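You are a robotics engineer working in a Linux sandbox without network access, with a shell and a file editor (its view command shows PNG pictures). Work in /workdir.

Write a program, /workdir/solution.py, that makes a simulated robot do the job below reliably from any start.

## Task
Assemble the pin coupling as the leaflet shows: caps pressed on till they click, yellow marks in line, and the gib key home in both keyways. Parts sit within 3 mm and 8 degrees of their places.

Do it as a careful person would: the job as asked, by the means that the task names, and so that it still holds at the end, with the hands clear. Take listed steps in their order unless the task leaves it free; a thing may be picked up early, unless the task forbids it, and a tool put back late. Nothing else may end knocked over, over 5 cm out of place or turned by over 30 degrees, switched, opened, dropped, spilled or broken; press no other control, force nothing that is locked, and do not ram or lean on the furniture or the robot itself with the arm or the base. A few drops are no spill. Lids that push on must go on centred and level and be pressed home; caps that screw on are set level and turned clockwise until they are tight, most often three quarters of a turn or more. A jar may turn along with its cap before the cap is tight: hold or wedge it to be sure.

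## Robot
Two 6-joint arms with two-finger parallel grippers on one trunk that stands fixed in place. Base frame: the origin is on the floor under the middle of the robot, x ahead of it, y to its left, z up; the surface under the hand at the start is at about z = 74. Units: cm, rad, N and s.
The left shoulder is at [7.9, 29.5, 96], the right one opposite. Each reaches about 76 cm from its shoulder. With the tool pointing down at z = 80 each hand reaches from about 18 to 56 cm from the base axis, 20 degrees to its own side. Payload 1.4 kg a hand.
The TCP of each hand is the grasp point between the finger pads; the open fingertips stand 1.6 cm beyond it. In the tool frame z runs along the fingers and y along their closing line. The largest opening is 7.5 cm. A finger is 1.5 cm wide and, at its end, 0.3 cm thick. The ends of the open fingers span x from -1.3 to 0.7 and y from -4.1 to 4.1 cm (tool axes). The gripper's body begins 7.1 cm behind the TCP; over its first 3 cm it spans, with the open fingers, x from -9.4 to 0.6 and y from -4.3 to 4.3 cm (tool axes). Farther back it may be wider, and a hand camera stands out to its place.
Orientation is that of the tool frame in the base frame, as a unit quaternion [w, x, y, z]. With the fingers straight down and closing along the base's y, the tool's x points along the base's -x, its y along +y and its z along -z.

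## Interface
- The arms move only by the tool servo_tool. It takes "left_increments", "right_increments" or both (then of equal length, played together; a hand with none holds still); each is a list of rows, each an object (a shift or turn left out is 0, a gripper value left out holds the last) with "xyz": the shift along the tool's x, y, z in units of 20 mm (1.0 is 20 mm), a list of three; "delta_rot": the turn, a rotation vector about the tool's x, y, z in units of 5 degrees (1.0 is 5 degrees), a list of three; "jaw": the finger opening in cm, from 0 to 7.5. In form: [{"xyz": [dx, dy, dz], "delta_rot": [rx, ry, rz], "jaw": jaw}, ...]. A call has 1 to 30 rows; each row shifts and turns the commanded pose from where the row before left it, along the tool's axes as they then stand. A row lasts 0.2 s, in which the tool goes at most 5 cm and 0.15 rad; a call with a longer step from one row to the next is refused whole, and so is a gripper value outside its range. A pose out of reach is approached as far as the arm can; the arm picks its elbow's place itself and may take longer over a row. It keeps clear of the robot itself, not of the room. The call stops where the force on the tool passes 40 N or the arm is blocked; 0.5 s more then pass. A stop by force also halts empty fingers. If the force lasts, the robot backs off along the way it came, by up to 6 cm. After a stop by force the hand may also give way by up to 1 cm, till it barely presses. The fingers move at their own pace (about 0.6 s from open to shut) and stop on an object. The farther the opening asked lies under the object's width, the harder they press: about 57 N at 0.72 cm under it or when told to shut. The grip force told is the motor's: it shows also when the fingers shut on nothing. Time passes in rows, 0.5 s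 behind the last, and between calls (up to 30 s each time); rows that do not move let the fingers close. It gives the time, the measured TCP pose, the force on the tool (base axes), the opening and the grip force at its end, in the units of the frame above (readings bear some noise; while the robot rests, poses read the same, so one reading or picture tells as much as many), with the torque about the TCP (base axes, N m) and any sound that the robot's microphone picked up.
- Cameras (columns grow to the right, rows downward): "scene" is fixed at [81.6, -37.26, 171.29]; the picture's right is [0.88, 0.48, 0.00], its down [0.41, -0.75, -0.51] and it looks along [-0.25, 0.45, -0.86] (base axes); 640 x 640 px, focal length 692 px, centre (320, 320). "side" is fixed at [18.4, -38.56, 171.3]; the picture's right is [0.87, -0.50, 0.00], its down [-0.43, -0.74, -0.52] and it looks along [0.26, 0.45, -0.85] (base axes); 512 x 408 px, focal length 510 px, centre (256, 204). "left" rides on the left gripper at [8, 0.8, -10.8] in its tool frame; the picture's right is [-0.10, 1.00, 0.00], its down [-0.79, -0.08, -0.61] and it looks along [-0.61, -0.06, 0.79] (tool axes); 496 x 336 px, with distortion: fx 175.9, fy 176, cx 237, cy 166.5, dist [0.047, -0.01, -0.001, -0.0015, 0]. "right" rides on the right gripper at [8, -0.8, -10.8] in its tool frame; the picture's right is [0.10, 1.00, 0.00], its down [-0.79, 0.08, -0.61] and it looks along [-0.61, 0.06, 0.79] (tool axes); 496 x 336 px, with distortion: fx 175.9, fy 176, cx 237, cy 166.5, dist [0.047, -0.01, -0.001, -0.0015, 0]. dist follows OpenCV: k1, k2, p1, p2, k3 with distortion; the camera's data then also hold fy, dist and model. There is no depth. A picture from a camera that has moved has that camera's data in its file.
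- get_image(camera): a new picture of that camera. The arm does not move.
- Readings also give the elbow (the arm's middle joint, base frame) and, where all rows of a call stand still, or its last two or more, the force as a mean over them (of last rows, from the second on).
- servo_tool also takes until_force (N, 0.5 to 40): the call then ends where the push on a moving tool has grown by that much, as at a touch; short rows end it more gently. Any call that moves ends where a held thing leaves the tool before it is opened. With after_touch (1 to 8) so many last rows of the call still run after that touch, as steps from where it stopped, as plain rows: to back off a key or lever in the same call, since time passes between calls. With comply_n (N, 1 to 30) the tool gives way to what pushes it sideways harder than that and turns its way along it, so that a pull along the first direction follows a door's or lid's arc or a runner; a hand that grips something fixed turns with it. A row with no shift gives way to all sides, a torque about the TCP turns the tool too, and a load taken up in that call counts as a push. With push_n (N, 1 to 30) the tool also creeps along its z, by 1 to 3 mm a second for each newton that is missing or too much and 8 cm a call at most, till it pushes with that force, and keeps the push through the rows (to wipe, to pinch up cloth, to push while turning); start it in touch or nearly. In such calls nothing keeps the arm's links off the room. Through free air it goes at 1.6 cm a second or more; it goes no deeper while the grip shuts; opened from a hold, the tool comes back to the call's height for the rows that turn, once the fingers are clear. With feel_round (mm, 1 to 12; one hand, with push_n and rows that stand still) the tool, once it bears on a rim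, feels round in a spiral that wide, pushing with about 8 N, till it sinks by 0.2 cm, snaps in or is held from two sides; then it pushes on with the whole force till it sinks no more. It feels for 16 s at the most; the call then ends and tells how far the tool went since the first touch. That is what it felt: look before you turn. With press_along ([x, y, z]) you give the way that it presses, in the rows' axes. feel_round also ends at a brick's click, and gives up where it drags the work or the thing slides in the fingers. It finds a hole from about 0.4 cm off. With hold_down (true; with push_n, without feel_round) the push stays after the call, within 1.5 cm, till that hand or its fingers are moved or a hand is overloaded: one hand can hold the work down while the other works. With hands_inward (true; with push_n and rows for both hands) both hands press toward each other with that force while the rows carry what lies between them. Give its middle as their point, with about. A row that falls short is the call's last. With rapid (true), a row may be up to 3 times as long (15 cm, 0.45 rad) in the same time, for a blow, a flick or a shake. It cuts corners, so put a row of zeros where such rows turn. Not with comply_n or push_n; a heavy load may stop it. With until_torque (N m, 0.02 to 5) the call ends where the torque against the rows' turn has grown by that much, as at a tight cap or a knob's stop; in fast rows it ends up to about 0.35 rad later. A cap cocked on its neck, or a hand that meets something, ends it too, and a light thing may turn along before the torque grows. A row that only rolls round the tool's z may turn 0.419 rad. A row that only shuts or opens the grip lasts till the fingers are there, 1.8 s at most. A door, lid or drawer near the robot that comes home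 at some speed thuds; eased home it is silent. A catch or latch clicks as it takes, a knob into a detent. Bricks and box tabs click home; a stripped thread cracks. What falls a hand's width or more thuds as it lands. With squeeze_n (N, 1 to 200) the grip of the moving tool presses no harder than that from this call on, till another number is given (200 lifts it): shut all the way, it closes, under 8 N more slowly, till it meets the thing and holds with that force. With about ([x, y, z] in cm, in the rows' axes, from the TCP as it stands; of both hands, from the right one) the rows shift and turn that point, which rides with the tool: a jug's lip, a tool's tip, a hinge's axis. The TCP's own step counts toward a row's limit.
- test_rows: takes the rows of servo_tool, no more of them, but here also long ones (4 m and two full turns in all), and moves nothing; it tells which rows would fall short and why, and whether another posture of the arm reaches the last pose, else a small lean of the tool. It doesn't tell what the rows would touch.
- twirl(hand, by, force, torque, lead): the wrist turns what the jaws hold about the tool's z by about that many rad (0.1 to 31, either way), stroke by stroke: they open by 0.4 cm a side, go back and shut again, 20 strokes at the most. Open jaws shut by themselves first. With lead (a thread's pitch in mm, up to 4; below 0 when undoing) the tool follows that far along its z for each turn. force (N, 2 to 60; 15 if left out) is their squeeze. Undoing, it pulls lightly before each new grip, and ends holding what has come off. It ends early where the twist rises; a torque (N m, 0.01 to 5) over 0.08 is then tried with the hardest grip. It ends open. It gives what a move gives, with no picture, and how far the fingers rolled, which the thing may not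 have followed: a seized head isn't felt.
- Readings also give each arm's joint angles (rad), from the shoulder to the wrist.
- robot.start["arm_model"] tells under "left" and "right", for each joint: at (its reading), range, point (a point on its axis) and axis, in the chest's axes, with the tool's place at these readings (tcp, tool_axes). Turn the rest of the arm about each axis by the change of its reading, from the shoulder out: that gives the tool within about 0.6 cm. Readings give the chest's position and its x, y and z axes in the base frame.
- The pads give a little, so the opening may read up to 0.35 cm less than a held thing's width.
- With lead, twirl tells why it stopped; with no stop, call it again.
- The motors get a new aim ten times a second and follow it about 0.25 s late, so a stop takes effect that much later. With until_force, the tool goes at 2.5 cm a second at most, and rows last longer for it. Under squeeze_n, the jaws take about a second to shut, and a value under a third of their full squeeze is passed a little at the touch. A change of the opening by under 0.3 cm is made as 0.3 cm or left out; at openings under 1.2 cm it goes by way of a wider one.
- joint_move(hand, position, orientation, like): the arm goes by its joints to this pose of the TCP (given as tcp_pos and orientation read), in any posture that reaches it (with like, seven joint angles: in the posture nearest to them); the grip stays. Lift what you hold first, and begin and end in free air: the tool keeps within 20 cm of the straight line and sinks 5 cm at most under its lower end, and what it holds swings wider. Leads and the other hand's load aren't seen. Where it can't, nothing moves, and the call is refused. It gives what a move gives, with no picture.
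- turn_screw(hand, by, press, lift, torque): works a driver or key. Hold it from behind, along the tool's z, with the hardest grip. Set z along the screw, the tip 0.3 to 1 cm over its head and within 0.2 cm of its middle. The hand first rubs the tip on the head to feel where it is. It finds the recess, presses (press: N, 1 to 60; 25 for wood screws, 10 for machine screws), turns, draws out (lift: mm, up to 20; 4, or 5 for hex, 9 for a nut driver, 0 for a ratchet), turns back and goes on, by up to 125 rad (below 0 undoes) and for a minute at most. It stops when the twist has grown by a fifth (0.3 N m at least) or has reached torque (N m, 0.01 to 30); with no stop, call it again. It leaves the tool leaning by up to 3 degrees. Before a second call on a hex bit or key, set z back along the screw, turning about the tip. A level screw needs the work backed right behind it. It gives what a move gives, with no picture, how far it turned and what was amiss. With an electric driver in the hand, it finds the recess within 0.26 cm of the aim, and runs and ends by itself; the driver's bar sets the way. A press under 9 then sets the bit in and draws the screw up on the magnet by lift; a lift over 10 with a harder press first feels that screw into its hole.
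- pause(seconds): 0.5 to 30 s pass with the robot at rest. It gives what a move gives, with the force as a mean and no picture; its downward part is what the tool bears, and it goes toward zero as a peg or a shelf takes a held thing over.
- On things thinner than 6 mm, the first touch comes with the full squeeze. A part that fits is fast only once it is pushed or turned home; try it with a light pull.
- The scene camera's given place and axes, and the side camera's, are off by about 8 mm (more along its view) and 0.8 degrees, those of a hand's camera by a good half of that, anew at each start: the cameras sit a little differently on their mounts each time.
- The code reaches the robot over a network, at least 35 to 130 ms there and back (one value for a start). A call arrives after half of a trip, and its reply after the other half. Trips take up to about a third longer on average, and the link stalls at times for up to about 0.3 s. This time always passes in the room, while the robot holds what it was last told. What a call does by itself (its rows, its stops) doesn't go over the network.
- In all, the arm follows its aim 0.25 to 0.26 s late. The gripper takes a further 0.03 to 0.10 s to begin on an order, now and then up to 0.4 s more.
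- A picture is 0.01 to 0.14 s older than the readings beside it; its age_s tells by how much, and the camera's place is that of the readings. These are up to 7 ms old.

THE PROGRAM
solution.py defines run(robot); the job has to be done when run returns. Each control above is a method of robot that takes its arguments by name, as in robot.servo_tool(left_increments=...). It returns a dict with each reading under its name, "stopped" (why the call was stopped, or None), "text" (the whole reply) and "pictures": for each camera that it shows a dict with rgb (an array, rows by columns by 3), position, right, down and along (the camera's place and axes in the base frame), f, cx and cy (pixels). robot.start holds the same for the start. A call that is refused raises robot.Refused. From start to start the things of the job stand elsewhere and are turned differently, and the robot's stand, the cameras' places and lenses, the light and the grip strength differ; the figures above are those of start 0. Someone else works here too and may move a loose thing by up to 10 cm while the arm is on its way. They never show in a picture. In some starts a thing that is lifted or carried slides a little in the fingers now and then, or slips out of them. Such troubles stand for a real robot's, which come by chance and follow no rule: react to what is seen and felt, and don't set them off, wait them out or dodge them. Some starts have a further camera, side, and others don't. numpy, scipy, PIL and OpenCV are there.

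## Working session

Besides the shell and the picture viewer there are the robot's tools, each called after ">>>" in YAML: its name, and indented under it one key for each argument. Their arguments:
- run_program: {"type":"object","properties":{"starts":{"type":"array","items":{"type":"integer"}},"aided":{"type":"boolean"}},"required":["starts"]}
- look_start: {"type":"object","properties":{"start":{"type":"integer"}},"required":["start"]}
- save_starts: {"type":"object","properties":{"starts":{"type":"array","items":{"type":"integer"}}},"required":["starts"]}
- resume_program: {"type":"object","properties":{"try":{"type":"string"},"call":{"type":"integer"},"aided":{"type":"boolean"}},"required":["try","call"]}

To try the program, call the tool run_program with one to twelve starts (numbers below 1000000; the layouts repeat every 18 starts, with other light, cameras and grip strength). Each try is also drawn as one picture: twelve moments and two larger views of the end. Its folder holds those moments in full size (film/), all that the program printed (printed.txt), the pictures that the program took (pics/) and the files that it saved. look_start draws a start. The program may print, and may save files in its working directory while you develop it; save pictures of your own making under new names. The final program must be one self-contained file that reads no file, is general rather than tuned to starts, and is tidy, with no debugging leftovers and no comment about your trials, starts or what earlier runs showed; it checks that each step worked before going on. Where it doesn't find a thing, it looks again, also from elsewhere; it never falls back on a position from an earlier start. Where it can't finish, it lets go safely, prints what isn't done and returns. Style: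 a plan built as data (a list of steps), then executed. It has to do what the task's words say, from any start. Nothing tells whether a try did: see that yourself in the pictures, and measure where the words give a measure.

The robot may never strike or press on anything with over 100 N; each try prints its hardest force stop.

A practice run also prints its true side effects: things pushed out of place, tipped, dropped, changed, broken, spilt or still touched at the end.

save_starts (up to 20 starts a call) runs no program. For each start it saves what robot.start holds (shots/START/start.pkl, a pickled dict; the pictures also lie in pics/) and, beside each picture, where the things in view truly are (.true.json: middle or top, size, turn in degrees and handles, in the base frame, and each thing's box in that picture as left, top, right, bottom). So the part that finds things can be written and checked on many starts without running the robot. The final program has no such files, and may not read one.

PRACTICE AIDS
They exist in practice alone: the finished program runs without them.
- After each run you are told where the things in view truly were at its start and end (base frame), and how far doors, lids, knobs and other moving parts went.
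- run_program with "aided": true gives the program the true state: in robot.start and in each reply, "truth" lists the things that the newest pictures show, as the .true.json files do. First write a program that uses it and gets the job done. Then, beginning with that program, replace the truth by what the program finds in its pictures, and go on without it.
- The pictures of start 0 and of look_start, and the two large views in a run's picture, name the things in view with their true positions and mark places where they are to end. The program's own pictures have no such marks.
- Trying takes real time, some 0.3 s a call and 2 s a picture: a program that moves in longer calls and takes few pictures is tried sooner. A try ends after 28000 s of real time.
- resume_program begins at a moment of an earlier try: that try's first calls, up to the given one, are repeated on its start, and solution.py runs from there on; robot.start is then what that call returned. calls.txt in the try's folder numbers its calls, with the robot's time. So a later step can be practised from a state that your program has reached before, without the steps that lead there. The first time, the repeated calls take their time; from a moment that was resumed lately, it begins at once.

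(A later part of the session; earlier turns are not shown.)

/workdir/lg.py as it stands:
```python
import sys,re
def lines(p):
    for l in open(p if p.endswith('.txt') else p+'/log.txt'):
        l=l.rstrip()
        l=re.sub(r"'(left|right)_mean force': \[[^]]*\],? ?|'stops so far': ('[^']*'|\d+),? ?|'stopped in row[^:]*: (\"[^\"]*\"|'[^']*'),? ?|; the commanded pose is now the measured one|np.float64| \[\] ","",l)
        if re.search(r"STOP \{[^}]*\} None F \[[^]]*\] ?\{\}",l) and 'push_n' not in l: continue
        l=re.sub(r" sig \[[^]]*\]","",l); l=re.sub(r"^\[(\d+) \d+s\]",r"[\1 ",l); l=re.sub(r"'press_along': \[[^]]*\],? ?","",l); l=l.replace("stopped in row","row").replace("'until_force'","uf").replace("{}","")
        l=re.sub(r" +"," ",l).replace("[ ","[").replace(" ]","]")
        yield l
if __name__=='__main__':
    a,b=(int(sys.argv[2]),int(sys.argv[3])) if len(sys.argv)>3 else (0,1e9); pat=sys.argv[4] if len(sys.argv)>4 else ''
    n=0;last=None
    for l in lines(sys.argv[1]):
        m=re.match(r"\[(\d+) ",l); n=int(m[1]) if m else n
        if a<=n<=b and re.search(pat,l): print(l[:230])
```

```bash
cd /workdir && cat p/40_parts.py; cat off.py rp.py t114.py | head -150
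```

```text
# ---------------------------------------------------------------- the things of the job
# Each has z along its axis and its origin under its foot. Marks lie toward +x, keyways toward +y.

TABLE = 74.0
PLATE_TOP, FLANGE_TOP, HUB_TOP = 0.8, 5.2, 3.4
PIN_PLACES = [(3.4 * math.cos(a), 3.4 * math.sin(a)) for a in np.radians([45, 135, 225, 315])]
RACK_PITCH = (-7.2, -2.4, 2.4, 7.2)


def marked(shape, start, z):
    return shape.path((4.8, 0.3, z), (start, 0.3, z), (start, -0.3, z), (4.8, -0.3, z))


def lower_half():
    holes = [Drum(0.53, FLANGE_TOP - 1.6, 9, at) for at in PIN_PLACES] + [Drum(1.03, FLANGE_TOP - 1, 9)]
    shape = Shape(Drum(3, PLATE_TOP, FLANGE_TOP - 1)).box((-6, 6), (-6, 6), (0, PLATE_TOP))
    shape.drum(4.9, FLANGE_TOP - 1.8, FLANGE_TOP, (0, 0.03), holes=holes).mouth(1.0, FLANGE_TOP, bevel=0.06)
    for at in PIN_PLACES:
        shape.mouth(0.5, FLANGE_TOP, at, bevel=0.06)
        shape.solids.append(Drum(0.7, PLATE_TOP, PLATE_TOP + 0.5, 4.8 * np.sign(at)))
    return marked(shape, 3.52, FLANGE_TOP)


def upper_half():
    shape = Shape().drum(4.9, 0, 1.4, (0.05, 0.05), holes=[Drum(1.15, -1, 3, at) for at in PIN_PLACES])
    shape.drum(1.9, 1.4, HUB_TOP, (0, 0.05), holes=[Drum(1.02, 1, 4), block((-0.33, 0.33), (0, 1.36), (1, 4))])
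    for at in PIN_PLACES:
        shape.mouth(1.15, 1.4, at).mouth(1.15, 0, at, up=-1)
    shape.mouth(1.02, HUB_TOP, notch=0.36)
    shape.path((0.34, 1.02, HUB_TOP), (0.34, 1.36, HUB_TOP), (-0.34, 1.36, HUB_TOP), (-0.34, 1.02, HUB_TOP))
    return marked(shape, 3.0, 1.4)


def shaft():
    shape = Shape().drum(1.0, 0, 6.2, (0.08, 0.08), holes=[block((-0.33, 0.33), (0.68, 2), (-1, 7))], notch=0.33)
    return with_keyway(shape)


def with_keyway(shape):
    return shape.path((0.33, 0.94, 0), (0.33, 0.94, 6.2), (0.33, 0.68, 6.2),
                      (-0.33, 0.68, 6.2), (-0.33, 0.94, 6.2), (-0.33, 0.94, 0))


def gib_key():
    shape = Shape(block((-0.3, 0.3), (-0.3, 0.3), (0, 2.6)), block((-0.3, 0.3), (-0.3, 1.1), (2.5, 3.9)),
                  contrast=0.85, inner=0.25)
    profile = [(-0.3, 0), (0.3, 0), (0.3, 2.5), (1.1, 2.5), (1.1, 3.9), (-0.3, 3.9), (-0.3, 0)]
    for x in (-0.3, 0.3):
        shape.path(*[(x, y, z) for y, z in profile])
    for y, z in profile[1:]:
        shape.path((-0.3, y, z), (0.3, y, z))
    return shape


def pin():
    shape = Shape(contrast=0.78).drum(0.5, 0, 1.35, (0.12, 0)).drum(0.8, 1.35, 1.8, (0.03, 0.04))
    return shape.drum(0.5, 1.8, 3.8, (0, 0.04)).drum(0.3, 3.8, 4.5, (0, 0.04))


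def centring_piece():
    return Shape().drum(1.0, 0, 0.6, (0.1, 0)).drum(1.6, 0.6, 1.6, (0.05, 0.05)).drum(1.0, 1.6, 2.2, (0, 0.1))


def ring(height, bore, bevel, fuzz):
    shape = Shape(fuzz=fuzz).drum(1.1, 0, height, (bevel, bevel), holes=[Drum(bore, -1, 3)])
    return shape.mouth(bore, height).mouth(bore, 0, up=-1)


def cap():
    return Shape().drum(0.79, 0, 1.1, (0.05, 0.1)).mouth(0.33, 0, up=-1)


def rack(length, width, height, holes=(), pegs=()):
    shape = Shape().box((-length / 2, length / 2), (-width / 2, width / 2), (0, height))
    for x, r in holes:
        shape.mouth(r, height, (x, 0), bevel=0)
    shape.solids += [Drum(0.78, height, 2.0, (x, 0)) for x in pegs]
    return shape


def leaflet():
    panel = [(0, -21.2, 0), (0, 21.2, 0), (15.5, 21.2, 26.1), (15.5, -21.2, 26.1)]
    return Shape(Hull(panel + [(19.3, -21.2, 0), (19.3, 21.2, 0)])).path(*panel, panel[0])


@dataclass(eq=False)
class Hold:
    """A way to have a part between the pads."""
    width: float
    pinch: tuple             # the point between the pads
    rise: float              # how high that is over the fingertips
    headings: tuple = (0,)   # of the fingers, in degrees, when the part stands
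    cost: float = 0.0
    endwise: bool = False    # the pads are on its two ends


@dataclass(eq=False)
class Kind:
    name: str
    shape: Shape
    colour: str
    count: int = 1
    rests: tuple = (0,)      # the tilts, in degrees, at which it can rest on a table
    rolls: tuple = (0,)      # and the turns about its own axis with which it can lie
    keyed: bool = False      # its turn about its own axis matters
    two_way: bool = False    # either end may be up
    slant: float = 0.0       # degrees from which it falls back to stand; such a part is stood up before it is fitted
    mark: tuple = None       # where its yellow mark is
    ends: tuple = ()         # z and the way that it faces for ends that differ by a dark hole alone, and which has it
    sockets: tuple = ()      # x, z, depth, and by how many degrees each thing that can stand there leans
    holds: tuple = ()
    squeeze: float = 200
    give: float = 0.37       # by how much the fingers may shut under its width
    mass: float = 0.0
    wobble: float = 0.3      # by how many degrees it can lean in its seat
    also: tuple = ()         # other colours that show on it

    @property
    def shows(self):
        return {self.colour, *self.also, *["dull"] * (self.colour in ("grey", "dark"))}


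BASE = Kind("lower half", lower_half(), "grey", keyed=True, mark=(4.2, 0, FLANGE_TOP), also=("dark",))
LEAFLET = Kind("leaflet", leaflet(), "grey", keyed=True, also=("dark", "red", "tan", "yellow"))
PIN_RACK = Kind("pin rack", rack(19.0, 4.6, 2.0, [(x, 0.54) for x in RACK_PITCH]), "tan", keyed=True,
                sockets=tuple((x, 0.6, 1.4, {"pin": 0, "gib key": 18}) for x in RACK_PITCH))
WASHER_RACK = Kind("washer rack", rack(18.8, 4.4, 1.17, pegs=RACK_PITCH), "tan", keyed=True,
                   sockets=tuple((x, 2.0, 0.5, {"washer": 0}) for x in RACK_PITCH))
KEY_RACK = Kind("key rack", rack(19.0, 5.0, 2.0, [(-6.4, 1.04), (0, 1.04), (6.4, 0.46)]), "tan", keyed=True,
                sockets=((6.4, 0.6, 1.4, {"gib key": 0}),))
CENTRING = Kind("centring piece", centring_piece(), "tan", rests=(0, 43, 90), two_way=True, slant=15,
                holds=(Hold(3.2, (0, 0, 1.33), 0.38), Hold(2.0, (0, 0, 1.98), 0.25, cost=3.0)))
PIN = Kind("pin", pin(), "grey", 4, rests=(0, 98.5), wobble=1.2,
           holds=(Hold(1.0, (0, 0, 2.8), 0.65), Hold(1.0, (0, 0, 3.35), 0.5, cost=1.5),
                  Hold(1.0, (0, 0, 0.6), 0.5, (), cost=3.0), Hold(4.5, (0, 0, 2.25), 0.5, (), cost=5.0, endwise=True)))
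WASHER = Kind("washer", ring(0.4, 0.53, 0.04, 0.15), "yellow", 4, two_way=True, also=("tan",),
              holds=(Hold(2.2, (0, 0, 0.2), 0.45), Hold(2.2, (0, 0, 0.3), 0.16, cost=2.0)))
BUFFER = Kind("buffer", ring(1.6, 0.51, 0.14, 0.5), "dark", 4, rests=(0, 90), two_way=True, slant=29,
              holds=(Hold(2.2, (0, 0, 0.9), 0.55), Hold(1.6, (0, 0, 0.8), 0.7, (), cost=3.0, endwise=True)), squeeze=40, give=0.7)
CAP = Kind("cap", cap(), "red", 4, rests=(0, 90, 180), slant=29, ends=((0, -1, True), (1.1, 1, False)),
           holds=(Hold(1.6, (0, 0, 0.65), 0.42), Hold(1.1, (0, 0, 0.55), 0.6, (), cost=3.0, endwise=True)), squeeze=35)
UPPER = Kind("upper half", upper_half(), "grey", keyed=True, mark=(3.9, 0, 1.4), mass=0.6, also=("dark", "tan", "yellow"),
             holds=(Hold(3.8, (0, 0, 2.4), 0.65, tuple(range(0, 360, 15))),))
SHAFT = Kind("shaft", shaft(), "grey", rests=(0, 90), keyed=True, two_way=True, mass=0.15,
             holds=(Hold(2.0, (0, 0, 4.6), 0.7, tuple(a for a in range(0, 360, 15) if 20 < a % 180 < 160)),
                    Hold(2.0, (0, 0, 3.1), 0.7, (), cost=2.0), Hold(6.2, (0, 0, 3.1), 0.7, (), cost=4.0, endwise=True)))
KEY = Kind("gib key", gib_key(), "dull", rests=(90,), rolls=(0, 90, 180), keyed=True, also=("dark", "grey"),
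           holds=(Hold(0.6, (0, 0.95, 3.3), 0.5, (90, 270)), Hold(0.6, (0, 0.4, 3.3), 0.55, (90, 270)),
                  Hold(1.4, (0, 0.4, 3.2), 0.4, (), cost=0.5), Hold(0.6, (0, 0, 1.2), 0.4, (), cost=3.0),
                  Hold(3.9, (0, 0, 1.95), 0.4, (), cost=4.0, endwise=True)))
KEYWAY, PLAIN_SHAFT = with_keyway(Shape(*SHAFT.shape.solids)), Shape().drum(1.0, 0, 6.2, (0.08, 0.08))
RACKS = (PIN_RACK, WASHER_RACK, KEY_RACK)
FIXTURES = (BASE, *RACKS)
PARTS = (UPPER, SHAFT, CENTRING, PIN, BUFFER, CAP, WASHER, KEY)


# ---------------------------------------------------------------- the gripper, in the tool frame

PAD_NEAR, PAD_FAR, PAD_END, PAD_FLARE = 0.65, -0.45, 1.6, 0.92
FINGER = ((PAD_END, -0.03, 0.28), (-1.11, 0.1, 0.77), (-4.9, 0.28, 2.35), (-7.1, 0.28, 2.35))  # z, inner y, outer y
HAND_BODY = (block((-9.4, 0.6), (-4.3, 4.3), (-10.8, -6.6)), block((-8.2, -0.6), (-3.8, 3.8), (-21, -10.8)))
HAND_CAMERA = (block((-1, 8), (-1.4, 1.4), (-12.6, -11.2)),
               Hull([(x, y, z) for y in (-2.4, 2.4) for x, z in ((8.4, -10.2), (10, -12), (8.4, -13.4), (6.8, -11.6))]))


def pad_far_edge(z):
    return PAD_FAR - PAD_FLARE * (PAD_END - z)


def finger_solids(sign, width):
    def section(z, inner, outer):
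        return [(x, sign * (width / 2 + y), z) for x in (PAD_NEAR, pad_far_edge(z)) for y in (inner, outer)]
    return [Hull(section(*a) + section(*b)) for a, b in zip(FINGER, FINGER[1:])]


@lru_cache(maxsize=200)
def gripper(width):
    """Fingers and body at an opening, with the finger edges that the hand's own camera sees."""
    shape = Shape(*finger_solids(1, width), *finger_solids(-1, width), *HAND_BODY, slack=0.05)
    for sign in (1, -1):
        shape.path(*[(PAD_NEAR, sign * (width / 2 + y), z) for z, y in [(PAD_END, 0.05)] + [(f[0], f[2]) for f in FINGER[:3]]])
        shape.path(*[(pad_far_edge(z), sign * (width / 2 + y), z) for z, y, _ in FINGER[:2]])
    return shape


@lru_cache(maxsize=1)
def hand_skin():
    """Points on the shut hand: each with the side that it moves to on opening and the room that it needs."""
    rows = []
    for sign in (1, -1):
        for solid, step in zip(finger_solids(sign, 0), (0.3, 0.6, 0.9)):
            p = skin_of(solid, step)
            rows.append(np.c_[p, np.full(len(p), sign), 0.12 + 0.06 * (PAD_END - p[:, 2])])
    for solid, step in zip(HAND_BODY + HAND_CAMERA, (1.0, 2.0, 0.8, 0.8)):
        p = skin_of(solid, step)
        rows.append(np.c_[p, np.zeros(len(p)), np.full(len(p), 0.7)])
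    return np.vstack(rows)
import sys,pickle,json,time
sys.path.insert(0,'/workdir')
from build import source
from tools import sheet
exec(compile(source(),'solution.py','exec'))
open('/workdir/v/solution.py','w').write(source())
np.set_printoptions(precision=2,suppress=True,linewidth=200)
def draw(view,placed,S=2,box=None,flip=False,blockers=None,colour=(0,255,0)):
    im=(255*(view.rgb/255.)**0.7).astype(np.uint8)
    x0,y0,x1,y1=box or (0,0,*view.size)
    x0,y0=max(int(x0),0),max(int(y0),0)
    im=np.ascontiguousarray(im[y0:int(y1),x0:int(x1)])
    if S>20: S=S/max(im.shape[:2])
    im=cv2.resize(im,None,fx=S,fy=S,interpolation=cv2.INTER_CUBIC)
    for sh,T in placed:
        if not(sh.rims or sh.lines): continue
        l=view.outline(sh,T,view.before(sh,T,[x for x in (blockers or placed) if x[0] is not sh or not np.allclose(x[1],T)]),max(1.0,5/S))
        for u in l.uv: cv2.circle(im,tuple((((u-[x0,y0]+0.5)*S-0.5)*16).astype(int).tolist()),10,colour,-1,cv2.LINE_AA,4)
    return im[::-1,::-1] if flip else im
def around(view,p,r):
    u=view.pixels(np.array(p,float)); k=view.scale(np.array(p,float))*r
    return (u[0]-k,u[1]-k,u[0]+k,u[1]+k)
class R: pass
NAMES={'drive pin':PIN,'brass pin washer':WASHER,'rubber buffer':BUFFER,'keywayed shaft':SHAFT,'gib key':KEY,'centring piece':CENTRING,'upper coupling half':UPPER}
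def truth_of(i):
    out=[]
    for c in ('scene','side','left','right'):
        try: T=json.load(open(f'/workdir/shots/{i}/pics/000_{c}.true.json'))['things']
        except FileNotFoundError: continue
        for t in T:
            if not any(o['name']==t['name'] and o['centre']==t['centre'] for o in out): out.append(t)
    return out
def report(S,truth):
    txt=[];worst=0
    pairs=[(min(S.all(NAMES.get(t['name'],CAP)),key=lambda x:norm(x.middle-t['centre'])).middle,t['centre']) for t in truth if S.all(NAMES.get(t['name'],CAP))]
    pairs=np.array([p for p in pairs if norm(p[0]-p[1])<3]); M=np.eye(4)
    if len(pairs)>2:
        for _ in range(3):
            a,b=pairs[:,0,:2],pairs[:,1,:2]; w=1/(0.1+norm(carry(M,pairs[:,0])[:,:2]-b,axis=1)**2); ca,cb=w@a/w.sum(),w@b/w.sum()
            an=math.atan2(w@((a-ca)[:,0]*(b-cb)[:,1]-(a-ca)[:,1]*(b-cb)[:,0]),w@((a-ca)*(b-cb)).sum(1))
            M=pose(np.r_[cb,0])@pose(R=turn(an*Z))@pose(-np.r_[ca,0])
    truth=[{**t,'centre':carry(inv(M),t['centre']).round(2),'yaw':t['yaw']-deg(azimuth(M[:3,0]))} for t in truth]
    for t in truth:
        k=NAMES.get(t['name'],CAP); c=[x for x in S.all(k)]
        if not c: txt.append(f"no {k.name}"); continue
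        x=min(c,key=lambda x:norm(x.middle-t['centre'])); d=norm(x.middle-t['centre']); tilt=deg(angle_between(x.T[:3,2],Z))
        if d>1.2: txt.append(f"miss {k.name} {t['centre']} tilt {t['tilt']}"); continue
        worst=max(worst,d)
        if abs(tilt-t['tilt'])>8 and not(k.two_way and abs(180-tilt-t['tilt'])<8): txt.append(f"tilt {k.name} {tilt:.0f} vs {t['tilt']}")
        if k in(UPPER,KEY) or (k is SHAFT and x.turn_known):
            e=deg(wrap(azimuth(x.T[:3,1])-rad(t['yaw'])))
            if abs(e)>4: txt.append(f"yaw {k.name} {e:.0f}")
    lack={k.name:k.count-len(S.all(k)) for k in FIXTURES+PARTS+(LEAFLET,) if len(S.all(k))!=k.count}
    return f"worst {worst:.2f} lack {lack} {txt} low {[(t.kind.name,round(float(t.merit),2)) for t in S.things if t.merit<1.3]}"
def load(path):
    out=[]
    with open(path+'/rec.pkl','rb') as f:
        while True:
            try: name,kw,r=pickle.load(f)
            except (EOFError,pickle.UnpicklingError): return out
            out.append((name,kw,r))
def unpack(r):
    r=dict(r)
    if r.get('pictures'): r['pictures']={c:{**p,'rgb':cv2.imdecode(p['rgb'],cv2.IMREAD_COLOR)} for c,p in r['pictures'].items()}
    return r
class Fake:
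    "kinematic stand-in: rows are followed exactly; pictures are the start's"
    class Refused(Exception): pass
    def __init__(s,start):
        s.start=start; s.r={k:v for k,v in start.items() if k!='pictures'}; s.T={}
        for n in SIDES:
            w,x,y,z=start[n+'_orientation']; s.T[n]=pose(start[n+'_tcp_pos'],Rotation.from_quat([x,y,z,w]).as_matrix())
    def get_image(s,camera): return {'pictures':{camera:s.start['pictures'][camera]}}
    def servo_tool(s,**kw):
        for n in SIDES:
            for row in kw.get(n+'_increments',[]):
                d=np.r_[np.array(row.get('xyz',[0,0,0]))*2,np.radians(np.array(row.get('delta_rot',[0,0,0]))*5)]
                assert norm(d[:3])<5 and norm(d[3:])<.15,d
                s.T[n]=s.T[n]@twist(d); s.r['clock']+=.2
                if 'jaw' in row: s.r[n+'_grip_width']=row['jaw']
            x,y,z,w=Rotation.from_matrix(s.T[n][:3,:3]).as_quat(); s.r[n+'_orientation']=[w,x,y,z]; s.r[n+'_tcp_pos']=s.T[n][:3,3].tolist()
        s.r['clock']+=.5
        return dict(s.r)
KINDS={k.name:k for k in FIXTURES+PARTS+(LEAFLET,)}
def snaps(path):
    import os
    if os.path.exists(path+'/snap.pkl'): return pickle.load(open(path+'/snap.pkl','rb'))
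    rec,out=load(path),[]
    with open(path+'/meta.pkl','rb') as f:
        while True:
            try: s=pickle.load(f)
            except (EOFError,pickle.UnpicklingError): return out
            r=rec[s['n']][2]; out.append({**s,'picture':r['pictures'][s['camera']],'truth':r.get('truth')})
def view_of(s):
    f=R(); f.T=s['T']; v=View({**s['picture'],'rgb':cv2.imdecode(s['picture']['rgb'],cv2.IMREAD_COLOR)},f); v.table_colour=s['colour']
    v.placed=[(KINDS[t['kind']].shape,t['T']) for t in s['things']]
    v.hands=[(gripper(round(h['width'],2)),h['T']) for h in s['hands'].values()]
    return v
def crop(s,p=None,r=3,S=320,outline=True):
    v=view_of(s)
    if p is None: p=[carry(t['T'],KINDS[t['kind']].shape.middle) for t in s['things'] if t['wanted']][-1]
    return draw(v,v.placed+v.hands if outline else [],S,around(v,p,r),flip=s['camera'] in SIDES)
def load_pk(path):
    sh={f"{k.name}{i}":x for k in FIXTURES+PARTS+(LEAFLET,) for i,x in enumerate((k,*k.holds))}
    p=pickle.Unpickler(open(path,'rb')); p.persistent_load=lambda k: None if k=='robot' else sh[k] if k in sh else globals()[k]
    return p.load()
_load_pk=load_pk
def load_pk(path):
    out=_load_pk(path); S=out[0] if isinstance(out,tuple) else out
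    for m in getattr(getattr(S,'scene',S),'hands',{}).values():
        if len(m.errors)==16: m.correct=lambda e:None; m.errors=np.r_[0,0,0,m.errors]; m.shares=m.shares_at(m.q)
    S=getattr(S,'scene',S)
    if isinstance(S,Scene) and not hasattr(S,'edge'): S.edge=cv2.convexHull(np.float32(S.bare[:,:2])) if len(S.bare) else np.float32([(15, -70), (90, -70), (90, 70), (15, 70)])
    if isinstance(out,tuple) and isinstance(out[1],list):
        for v in out[1]: v.__dict__.pop('colours',None)
    return out
def true_at(run,n,prefix,S=None):
    "true entries of a name, last seen up to call n"
    out={}
    for name,kw,r in load('runs/'+run)[:n+1]:
        for t in (r.get('truth') or []) if isinstance(r,dict) else []:
            if t['name'].startswith(prefix): out=t
    return out
"replay(path) -> namespace of that run's own program; ns['go']() plays it"
import sys,pickle,io
import numpy as np,cv2
class End(Exception): pass
class Replay:
    class Refused(Exception): pass
    def __init__(s,path,upto=10**9):
        s.f=open(path+'/rec.pkl','rb'); s.n=0; s.clock=0; s.upto=upto; s.start=s.next('start',{}); s.n=0
    def next(s,want,kw):
        try: name,k,r=pickle.load(s.f)
        except (EOFError,pickle.UnpicklingError): raise End()
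        s.n+=1
        if s.n>s.upto: raise End()
        if name!=want or (name=='get_image' and k!=kw): print('DIVERGED at',s.n,name,k if name=='get_image' else '',want); raise End()
        if 'refused' in r: raise s.Refused(r['refused'])
        r=dict(r); s.clock=r.get('clock',s.clock); s.kw=k
        if r.get('pictures'): r['pictures']={c:{**p,'rgb':cv2.imdecode(p['rgb'],cv2.IMREAD_COLOR)} for c,p in r['pictures'].items()}
        s.last=r
        return r
    def __getattr__(s,name): return lambda **kw: s.next(name,kw)
def replay(path,upto=10**9,quiet=True,src=None):
    ns={'OFFLINE':True,'__name__':'sol'}
    import types; m=types.ModuleType('sol'); m.__dict__.update(ns); sys.modules['sol']=m; ns=m.__dict__
    exec(compile(src or open(path+'/solution.py').read(),path+'/solution.py','exec'),ns)
    if quiet: ns['LOG']=io.StringIO(); ns['print']=lambda *a,**k:None
    rob=ns['ROBOT']=Replay(path,upto)
    def go():
```

```bash
cd /workdir && cat t114.py t115.py; python3 -W ignore lg.py runs/019_start145 0 400 | cut -c1-220 | uniq | head -90
```

```text
"replay the first survey; report the search for the key in its rack"
import sys,rp,io,time,pickle
from off import np,deg,source,draw,cv2
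for run in sys.argv[1:]:
    ns=rp.replay('runs/'+run,10**9,src=source(['rec']))
    rob=ns['ROBOT']; w=ns['Worker'](rob); S=ns['Search']; KEY=ns['KEY']
    f=S.find_at
    def find_at(s,kind,choices):
        if kind is KEY:
            for places in choices:
                m=np.array([s.joint_merit(kind,p.T) for p in places]); p=places[m.argmax()]
                print(run,'socket',p.T[:3,3].round(1),'best %.2f'%m.max(),'yaw %.0f'%deg(ns['azimuth'](p.T[:3,0])),m.round(1) if len(m)<30 else '')
                spread=(0.25, 12, 2 + deg(p.lean) / 6, 0.03)
                mm,_,T,v=s.fitted(kind,p.T,ns['level_spread'](p.T,*spread)); print('   fitted %.2f'%mm,T[:3,3].round(2))
                print('   ',[tuple(np.round(s.merit(v,kind,T),2).tolist()) for v in s.views])
                if not p.lean:
                    ims=[]
                    for v in s.views:
                        uv=v.pixels(ns['carry'](T,kind.shape.middle))
                        if v.shows(uv):
                            im=cv2.getRectSubPix(np.ascontiguousarray(v.rgb),(60,60),tuple(map(float,uv))); im=cv2.resize(im,(240,240),interpolation=cv2.INTER_CUBIC); im2=im.copy()
                            for q in v.outline(kind.shape,T,s.blockers(v,kind,T),1.5).uv: cv2.circle(im2,tuple(int(x) for x in (q-uv+30)*4),1,(0,255,0),-1)
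                            ims.append(np.vstack([im,im2]))
                    cv2.imwrite('v/a.png',np.hstack(ims[:8])[...,::-1])
        return f(s,kind,choices)
    S.find_at=find_at
    try: ns['find_base'](w)
    except rp.End: print(run,'ended at',rob.n); continue
    print([(t.T[:3,3].round(1),round(float(t.merit),2)) for t in w.scene.all(KEY)])
"replay the first survey; report the key rack's two ways round"
import sys,rp,io,time,pickle
from off import np,deg,source,draw,cv2
class Done(BaseException): pass
for run in sys.argv[1:]:
    ns=rp.replay('runs/'+run,10**9,src=source(['rec']))
    rob=ns['ROBOT']; w=ns['Worker'](rob); S=ns['Search']; KEY=ns['KEY']; KR=ns['KEY_RACK']
    fr=S.find_racks; ft=S.fitted; got=[]
    def fitted(s,kind,T,*a):
        r=ft(s,kind,T,*a)
        if kind is KR: got.append(r)
        return r
    def find_racks(s):
        S.fitted=fitted; fr(s); S.fitted=ft
        rack=s.scene.all(KR)[0]; mine=[r for r in got if np.linalg.norm(r[2][:3,3]-rack.T[:3,3])<3]
        out=[]
        for x in (-6.4,6.4):
            hole=ns['Shape']().mouth(1.04,2.0,(x,0),bevel=0); hole.solids=KR.shape.solids; sup=[]
            for v in s.views:
                if rack in v.seen:
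                    T=v.shown(v.seen[rack]); p=np.c_[np.cos(np.arange(24)*np.pi/12),np.sin(np.arange(24)*np.pi/12)]*0.8+(x,0); p=np.c_[p,np.full(24,2.0)]
                    q=p+(p-(x,0,2))*0.8
                    if v.sees(ns['carry'](T,p),s.scene.blockers(v,KR.shape,T,rack)).all():
                        a,b=(np.median(v.read(v.tones,v.pixels(ns['carry'](T,k)))[:,0]) for k in (p,q)); sup.append(round(float(a/b),2))
            out.append(sup)
        key=[round(float(s.best_of(KEY,[ns['Seat'](rack,ns['pose']((x,0,0.6))@ns['spun'](a)) for a in ns['TURNS'][::4]])[0]),2) for x in (-6.4,6.4)]
        print(run,[(round(deg(ns['azimuth'](r[2][:3,0]))),round(float(r[0]),3),round(float(r[1]),3)) for r in mine],'chosen',round(deg(ns['azimuth'](rack.T[:3,0]))),'key',key,'\n    ',out,flush=True)
        raise Done
    S.find_racks=find_racks
    try: ns['find_base'](w)
    except rp.End: print(run,'ended at',rob.n); continue
    except Done: pass
[29 FOUND ('pin', array([59.1 , 1.42, 74.72]), 'axis', array([0.92, -0.36, -0.15]), 1.02, [None, None, None])
[29 SEARCHED [('lower ', [51, 4], 1.7), ('upper ', [49, -14], 1.8), ('leafle', [74, -5], 1.7), ('washer', [46, 27], 1.9), ('pin ra', [38, 31], 1.9), ('key ra', [60, 29], 1.8), ('washer', [45, 20], 1.4), ('washer', [46, 2
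[29 STEP centring piece
[29 PICK centring piece [55.28 19.64 73.98] left tilt 25 head -15 open 4.6 cost 0.5
[31 forget centring piece [55.28 19.63 73.98]
[31 TROUBLE the centring piece isn't where it was
[41 FOUND ('centring piece', array([51.5 , 26.24, 75.1]), 'axis', array([-0., -0., 1.]), 1.84, [0.8, 0.63, 0.88])
[41 FOUND ('gib key', array([95.86, 15.05, 74.74]), 'axis', array([-0.88, -0.4 , 0.27]), 1.12, [None, None, 0.64])
[41 FOUND ('washer', array([46.69, 3.58, 79.4]), 'axis', array([-0., -0., 1.]), 0.99, [0.43, None, None])
[41 SEARCHED [('lower ', [51, 4], 1.7), ('upper ', [49, -14], 1.8), ('leafle', [74, -5], 1.7), ('washer', [46, 27], 2.0), ('pin ra', [38, 31], 1.9), ('key ra', [60, 29], 1.9), ('washer', [45, 20], 1.6), ('washer', [46, 2
[47 forget centring piece [51.5 26.24 74.]
[47 INSPECTED ('centring piece', array([51.5 , 26.23, 75.11]), 'axis', array([-0., -0., 1.]), 1.88, [0.89, 0.9, 0.87])
[47 PICK centring piece [51.5 26.24 74.01] left tilt 25 head 15 open 4.6 cost 0.4
[49 confirm [51.48 26.27 74.01] rate/sur (0.84, 0.1)
[51 confirm [51.47 26.27 74.02] rate/sur (0.83, 0.1)
[58 picked w 3.08 grip err mm/deg [-0.83 -0. -0.71 -0. -0.07 0.42]
[60 PUT centring piece [51.09 3.74 78.54] (0.6,) lower half
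[62 watch from [0.37 -33.14 10.43] left tilt 25 head -30
[64 obs off [-2.5 -0.76 25.87] lean 1.1 low:0.85/3 cen:0.74/0 | low:0.71/1 cen:0.48/0
[67 obs off [1.25 1.79 10.47] lean 1.3 low:0.84/5 cen:0.74/0 | low:0.71/0 cen:0.55/0
[70 obs off [0.13 -0.08 9.51] lean 0.2 low:0.85/4 cen:0.73/0 | low:0.71/0 cen:0.56/0
[71 STOP {uf: 8.0} row 7 (left hand): force F [-2.3 0.3 2.2]
[73 obs off [-0.16 -0.15 1.4] lean 0.3 low:0.84/1 cen:0.71/0 | low:0.72/1 cen:0.50/0
[73 insert -> True {'feel': False}
[74 STOP {'push_n': 12.0, } None F [-4.8 3. 12.5]
[77 obs off [-0.14 -0.09 1.44] lean 0.3 low:0.85/2 cen:0.71/0 | low:0.71/1 cen:0.51/0
[78 STOP {'push_n': 17.0, } None F [-7.6 4.3 19.2]
[81 obs off [-0.75 0.32 1.57] lean 0.9 low:0.84/1 cen:0.71/0 | low:0.71/1 cen:0.47/0
[85 obs off [0.07 -0.01 0.72] lean 0.1 low:0.85/2 cen:0.80/0 | low:0.73/1 cen:0.55/0
[85 judge 1.8 [1.86, 1.57] at [0.06 0.03 0.72] lean 0
[85 STEP pin 1
[94 forget pin [57.03 2.25 75.05]
[94 INSPECTED ('gib key', array([59.25, 1.79, 74.58]), 'axis', array([-0.76, 0.63, 0.18]), 1.27, [0.42, 0.56, 0.51])
[94 forget gib key [60.04 22.45 74.56]
[94 forget gib key [97.42 16.19 74.19]
[94 PICK pin [62.3 2.68 73.98] left tilt 40 head -30 open 2.4 cost 1.2
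[97 confirm [62.2 2.77 73.98] rate/sur (0.67, 0.1)
[99 confirm [62.19 2.71 74.] rate/sur (0.7, 8.6)
[104 picked w 0.87 grip err mm/deg [-1.28 -0. 0.05 -0. 0.2 -0.02]
[106 PUT pin [53.49 6.16 77.83] (1.3,) lower half
[108 watch from [0.46 -32.89 10.29] left tilt 38 head -0
[110 obs off [-0.74 -1.96 36.98] lean 0.4 low:0.90/0 pin:0.64/0 | low:0.74/1 pin:0.41/0
[113 obs off [-0.64 -0.22 18.48] lean 0.4 low:0.86/2 pin:0.64/0 | low:0.74/1 pin:0.42/1
[114 STOP {uf: 8.0} row 10 (left hand): force F [1.6 -2.3 1.2]
[116 obs off [0.63 0.04 0.68] lean 0.4 low:0.84/1 pin:0.49/0 | low:0.73/1 pin:0.33/1
[116 insert -> True {'feel': False}
[120 obs off [0.25 0.05 0.44] lean 0.9 low:0.89/1 pin:0.79/1 | low:0.73/1 pin:0.42/2
[120 judge 1.67 [1.77, 1.24] at [0.25 0.05 0.44] lean 1
[120 STEP pin 2
[120 PICK pin [41.7 8.53 74.01] left tilt 25 head -30 open 2.4 cost 0.3
[122 confirm [41.68 8.5 74.01] rate/sur (0.68, 0.0)
[124 confirm [41.67 8.5 74.02] rate/sur (0.59, 0.1)
[129 picked w 0.87 grip err mm/deg [0.95 0. 0.7 -0. 0.15 -0.17]
[131 PUT pin [53.48 1.35 77.84] (1.3,) lower half
[132 watch from [0.37 -28.34 10.35] left tilt 25 head -30
[134 obs off [-0.06 0.05 38.27] lean 0.3 low:0.86/0 pin:0.71/0 | low:0.72/2 pin:0.50/0
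[137 obs off [-0.26 0.59 18.24] lean 0.5 low:0.85/2 pin:0.47/0 | low:0.73/1 pin:0.52/0
[138 STOP {uf: 8.0} row 10 (left hand): force F [-3.2 2.4 2.6]
[140 obs off [-0.01 -0.33 0.35] lean 0.9 low:0.83/1 pin:0.24/1 | low:0.71/3
[140 insert -> True {'feel': False}
[144 obs off [0.14 -0.21 0.34] lean 0.9 low:0.85/1 pin:0.75/1 | low:0.72/2 pin:0.36/1
[144 judge 1.52 [1.74, 0.86] at [0.23 -0.11 0.34] lean 1
[147 judge 1.22 [1.22] at [0.2 -0.09 0.44] lean 1
[147 STEP pin 3
[147 PICK pin [29.42 29.15 74.01] left tilt 15 head -45 open 2.4 cost 0.3
[149 confirm [29.43 29.06 74.01] rate/sur (0.8, 0.0)
[151 confirm [29.43 29.07 74.] rate/sur (0.77, 0.1)
[156 picked w 0.87 grip err mm/deg [0.62 -0. 0.73 0. -0.02 -0.08]
[158 PUT pin [48.68 6.18 77.85] (1.3,) lower half
[161 watch from [-19.11 -19.57 8.27] left tilt 15 head -30
[163 obs off [-2.29 -0.54 36.83] lean 0.6 low:0.83/2 pin:0.63/0 | low:0.73/1 pin:0.57/1
[166 obs off [1.62 1.12 19.42] lean 0.6 low:0.83/1 pin:0.56/0 | low:0.67/10 pin:0.36/2
[169 obs off [0.81 0.84 17.95] lean 0.9 low:0.84/1 pin:0.52/0 | low:0.68/7 pin:0.28/1
[172 obs off [-0.08 0.49 17.07] lean 1.1 low:0.84/0 pin:0.54/0 | low:0.69/5 pin:0.30/1
[173 STOP {uf: 8.0} row 10 (left hand): force F [-1.5 1.2 1.6]
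[175 obs off [-0.26 0.22 0.93] lean 1.6 low:0.83/1 pin:0.52/1 | low:0.70/6
[175 insert -> True {'feel': False}
[179 obs off [0.05 -0.08 0.96] lean 0.1 low:0.84/1 pin:0.64/1 | low:0.70/5
[179 judge 1.33 [1.6, 0.68] at [0.08 -0.04 0.96] lean 0
[181 judge 1.76 [1.76] at [0. -0.03 0.95] lean 0
[181 STEP pin 4
[210 forget washer [47.22 3.79 79.2]
[210 SEARCHED [('lower ', [51, 4], 1.7), ('upper ', [49, -14], 1.8), ('leafle', [74, -5], 1.7), ('washer', [46, 27], 2.0), ('pin ra', [38, 31], 2.0), ('key ra', [60, 29], 1.9), ('washer', [45, 20], 1.4), ('washer', [46, 
[238 FOUND ('gib key', array([59.11, 1.38, 74.3]), 'axis', array([-1. , 0.03, 0.]), 1.37, [0.44, None, None])
[238 SEARCHED [('lower ', [51, 4], 1.7), ('upper ', [49, -14], 1.8), ('leafle', [74, -5], 1.7), ('washer', [46, 27], 2.0), ('pin ra', [38, 31], 1.9), ('key ra', [60, 29], 1.9), ('washer', [45, 20], 1.4), ('washer', [46, 
[266 forget gib key [61.04 0.93 74.31]
[266 SEARCHED [('lower ', [51, 4], 1.7), ('upper ', [49, -14], 1.7), ('leafle', [74, -5], 1.7), ('washer', [46, 27], 2.0), ('pin ra', [38, 31], 2.0), ('key ra', [60, 29], 2.0), ('washer', [45, 20], 1.4), ('washer', [46, 
```

```bash
cd /workdir && cat t93.py; python3 -W ignore t93.py 019_start145 86 94 4.5 59 1.6 74.8; python3 -W ignore lg.py runs/019_start145 266 900 | cut -c1-250 | uniq | head -20; sed -n 150,264p p/50_view.py; sed -n 243,267p p/72_search.py
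```

```text
"t93 RUN a b r [kind]: crops of the pictures of a call range round the wanted thing (or last thing of a kind)"
from off import *
run,a,b,r=sys.argv[1],int(sys.argv[2]),int(sys.argv[3]),float(sys.argv[4]); ims=[];tags=[]; p=None
if len(sys.argv)>6: p=np.array(sys.argv[5:8],float)
for s in snaps('runs/'+run):
    if a<=s['n']<=b:
        c=[carry(t['T'],KINDS[t['kind']].shape.middle) for t in s['things'] if (t['kind'].startswith(sys.argv[5]) and t['wanted'] if len(sys.argv)==6 else t['wanted'])]
        if c and len(sys.argv)<7: p=c[-1]
        if p is not None and view_of(s).shows(view_of(s).pixels(p)): ims.append(np.ascontiguousarray(crop(s,p,r,230))); tags.append(f"{s['n']} {s['camera']}")
sheet(ims[:20],'v/a.png',5,tags)
[266 forget gib key [61.04 0.93 74.31]
[266 SEARCHED [('lower ', [51, 4], 1.7), ('upper ', [49, -14], 1.7), ('leafle', [74, -5], 1.7), ('washer', [46, 27], 2.0), ('pin ra', [38, 31], 2.0), ('key ra', [60, 29], 2.0), ('washer', [45, 20], 1.4), ('washer', [46, 25], 1.4),
        if blur not in self.fields:
            if blur:
                self.fields[blur] = packed(cv2.GaussianBlur(self.field(0) / np.float32(ONE), (0, 0), blur) * math.sqrt(1 + 0.5 * blur ** 2))
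            else:
                soft = cv2.GaussianBlur(self.tones / np.float32(ONE), (0, 0), 0.7)
                gx, gy = (cv2.Sobel(soft, -1, i, 1 - i) / (8 * soft[..., :1] + 2.2) for i in (1, 0))
                a, b = (gx * gx - gy * gy).sum(2), 2 * (gx * gy).sum(2)
                power = (gx * gx + gy * gy).sum(2)
                self.fields[0] = packed(np.dstack([a, b]) / (power + 0.017 ** 2 + 3 * np.median(power))[..., None])
        return self.fields[blur]

    def sees(self, points, blockers):
        seen = self.shows(self.pixels(points))
        for shape, T in blockers if seen.any() else ():
            back = inv(T)
            seen[seen] = ~shape.hides(carry(back, points[seen]), carry(back, self.eye), shape.slack)
        return seen

    def before(self, shape, T, placed):
        """Those of the placed shapes that may stand in the way of a shape at T."""
        middle = carry(T, shape.middle)
        return [(other, where) for other, where in placed if other.may_hide(where, self.eye, middle, shape.radius + 0.5)]

    def shown(self, fit):
        return self.frame.T @ fit.seen

    def outline(self, shape, T, blockers, spacing=1.5, shown=None):
        """The edges in view of a shape at T, in the pixels that they have at the pose shown."""
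        step = max(spacing / self.scale(T[:3, 3]), 0.06)
        points, tangents, weights = shape.edges(carry(inv(T), self.eye), step)
        seen = self.sees(carry(T, points), blockers)
        uv, ahead = self.pixels(carry(T if shown is None else shown, [points[seen], points[seen] + 0.01 * tangents[seen]]))
        return Outline(points[seen], uv, unit(ahead - uv)[:, ::-1] * (-1, 1), weights[seen], seen.sum() / max(len(seen), 1))

    def support(self, line, uv=None, blur=0):
        """How well the picture's edges follow an outline at each of its points: about 1 at best, 0 by chance."""
        field = self.read(self.field(blur), line.uv if uv is None else uv, border=cv2.BORDER_CONSTANT)
        x, y = line.normals.T.astype(np.float32)
        return field[..., 0] * (x * x - y * y) + field[..., 1] * (2 * x * y)

    def agreement(self, line, uv=None, blur=0):
        return self.support(line, uv, blur) @ line.weights / max(line.weights.sum(), 1.0)

    def nearest_edges(self, line, reach):
        """The distance along each normal to the likeliest edge, and that edge's contrast."""
        s = np.arange(-reach - 1, reach + 1.01, 0.25)
        across = line.uv[:, None] + s[None, :, None] * line.normals[:, None]
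        beside = (line.normals[:, ::-1] * (1, -1))[:, None]
        profile = self.read(self.tones, np.stack([across + k * beside for k in (-0.8, 0, 0.8)]), cv2.INTER_CUBIC).mean(0)
        g, s = norm(profile[:, 4:] - profile[:, :-4], axis=2), s[2:-2]
        peak = (g[:, 1:-1] >= g[:, :-2]) & (g[:, 1:-1] >= g[:, 2:])
        merit = peak * g[:, 1:-1] ** 0.4 * np.exp(-0.5 * (s[1:-1] / reach) ** 2)
        i, k = merit.argmax(1) + 1, np.arange(len(g))
        a, b, c = g[k, i - 1], g[k, i], g[k, i + 1]
        return s[i] + np.clip(0.125 * (a - c) / np.minimum(a - 2 * b + c, -1e-8), -0.25, 0.25), b * (merit.max(1) > 0)

    def closeness(self, line):
        """The share of an outline that is within a fraction of a pixel of an edge, where there is one."""
        off, contrast = self.nearest_edges(line, 1.5)
        weights = line.weights * np.minimum(contrast / 0.09, 1) ** 2
        return weights @ np.exp(-0.5 * (off / EDGE_NOISE) ** 2) / (weights.sum() + 1)

    def flow(self, T, points):
        """How the pixels of points in the frame T move with a twist of that frame: points by 2 by 6."""
        uv = self.pixels(carry(T, points + 0.01 * np.eye(4, 3)[:, None]))
        shift = np.moveaxis(uv[:3] - uv[3], 0, -1) / 0.01
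        return np.concatenate([shift, np.cross(points[:, None], shift)], -1)

    def pull(self, T, line, reach):
        """The normal equations, in a twist of T, that draw an outline onto the picture's edges."""
        off, contrast = self.nearest_edges(line, reach)
        J = np.einsum("nk,nkj->nj", line.normals, self.flow(T, line.points))
        w = line.weights * np.minimum(contrast / 0.09, 1) ** 2 / (1 + (off / (0.4 * reach)) ** 2)
        w *= 2 / math.sqrt(len(w)) / EDGE_NOISE ** 2
        return J.T @ (J * w[:, None]), J.T @ (w * off)

    def sweep(self, T, line, spread):
        """The best place for an outline among those that spread allows, and its agreement there."""
        line, centre = line.thinned(70), line.points.mean(0)
        flow = self.flow(T, np.vstack([centre, line.points]))
        doubt = flow[0] @ spread @ flow[0].T + 0.2 * np.eye(2)
        reach = math.sqrt(np.linalg.eigvalsh(doubt)[1])
        blur = 1.0 if reach < 4 else 2.0
        offsets = disc(min(round(3.5 * reach), 40), blur)
        far = (offsets @ np.linalg.inv(doubt) * offsets).sum(1)
        twists, far = offsets[far < 12.5] @ np.linalg.solve(doubt, flow[0] @ spread), far[far < 12.5]
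        moves = twists.astype(np.float32) @ flow[1:].reshape(-1, 6).T.astype(np.float32)
        scores = self.agreement(line, line.uv.astype(np.float32) + moves.reshape(len(far), -1, 2), blur) - 0.01 * far
        return T @ twist(twists[scores.argmax()]), scores.max()

    def fit(self, shape, T, spread, blockers):
        """Fits a shape that is expected at T, with spread as the covariance in its frame."""
        line = self.outline(shape, T, blockers, 2.5)
        if len(line.uv) < 8:
            return None
        ray = line.points.mean(0) - carry(inv(T), self.eye)
        ray = np.r_[ray, 0, 0, 0] * shape.fuzz / max(norm(line.uv.std(0)), 1.0)
        blind = np.outer(ray, ray)
        expected, spread = spread, spread + blind + spread_of(*[0.01] * 3, *[0.1] * 3)
        now, prior = self.sweep(T, line, spread)[0], np.linalg.inv(spread)
        flow = self.flow(T, line.points)
        loose = np.einsum("nki,ij,nkj->n", flow, spread, flow).max() > 2.5 ** 2
        best = twist_of(inv(T) @ now)
        for reach in (4, 3, 2.5, 1.8, 1.2, 1.2, 0) if loose else (2, 1.4, 1.2, 0):
            now, truly = T @ twist(best), T @ twist(expected @ prior @ best)
            line = self.outline(shape, truly, blockers, shown=now)
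            if len(line.uv) < 8:
                return None
            if reach:
                H, g = self.pull(now, line, reach)
                g = g + H @ best
                best = np.linalg.solve(H + prior, g)
        soften = np.linalg.inv(np.eye(6) + H @ blind)
        return Fit(truly, inv(self.frame.T) @ now, soften @ H, soften @ g,
                   self.agreement(line) / shape.contrast, best @ prior @ best, loose, line)
            warmth, around = (view.read(view.colours["warmth"], uv) for uv in (core, rim + 4 * out))
            warmer = ramp(np.median(warmth) - max(np.percentile(around, 35), -0.04), 0.04, 0.13)
            fill = max(fill, warmer * ramp(share["any"] - share["grey"], 0.5, 0.1)) * ramp(3 * share["red"] + share["tan"], 0.7, 0.3)
        edges = min(view.agreement(line, blur=0.6) / shape.contrast, 1.05)
        merit = edges + fill * (1 - view.read(self.alike(view, kind), core).mean() * ramp(edges, 0.42, 0.2)) - halo
        if kind.mark and view.sees(carry(T, [kind.mark]), blockers)[0]:
            merit += 0.5 * (view.read(view.colours["tan"], view.pixels(carry(shown, kind.mark) + np.c_[disc(0.3, 0.3), np.zeros(5)])).max() - 1)
        for z, up, holed in kind.ends:
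            face = np.vstack([0.55 * unit(disc(1.5, 1)[[0, 1, 2, 3, 5, 6, 7, 8]]), disc(0.25, 0.125)]) @ np.eye(2, 3) + z * Z
            wide = up * unit(carry(inv(shown), view.eye) - z * Z)[2] * view.scale(T[:3, 3])
            if wide > 2 and view.sees(carry(T, face), blockers).all():
                ring, middle = np.split(view.read(view.tones, view.pixels(carry(shown, face)))[:, 0], [8])
                merit -= 0.55 * ramp(wide, 2, 4.5) * abs(ramp(1 - middle.min() / np.median(ring), 0.18, 0.42) - holed)
        return merit, line.share * len(core) / len(shape.core) * min(view.scale(T[:3, 3]) / 6, 2) ** 2

    def joint_merit(self, kind, T):
        """The mean merit of a pose in all pictures."""
        merits = []
        for view in self.views:
            line = view.outline(kind.shape, T, self.blockers(view, kind, T), 2.5)
            at = view.sweep(T, line, spread_of(0.12, 0.12, 0.12, 0, 0, 0))[0] if len(line.uv) >= 8 else None
            merits.append((0.0, 0.0) if at is None else self.merit(view, kind, at))
        merits, weights = np.array(merits).T
        return merits @ weights / (weights.sum() + 0.03)
```

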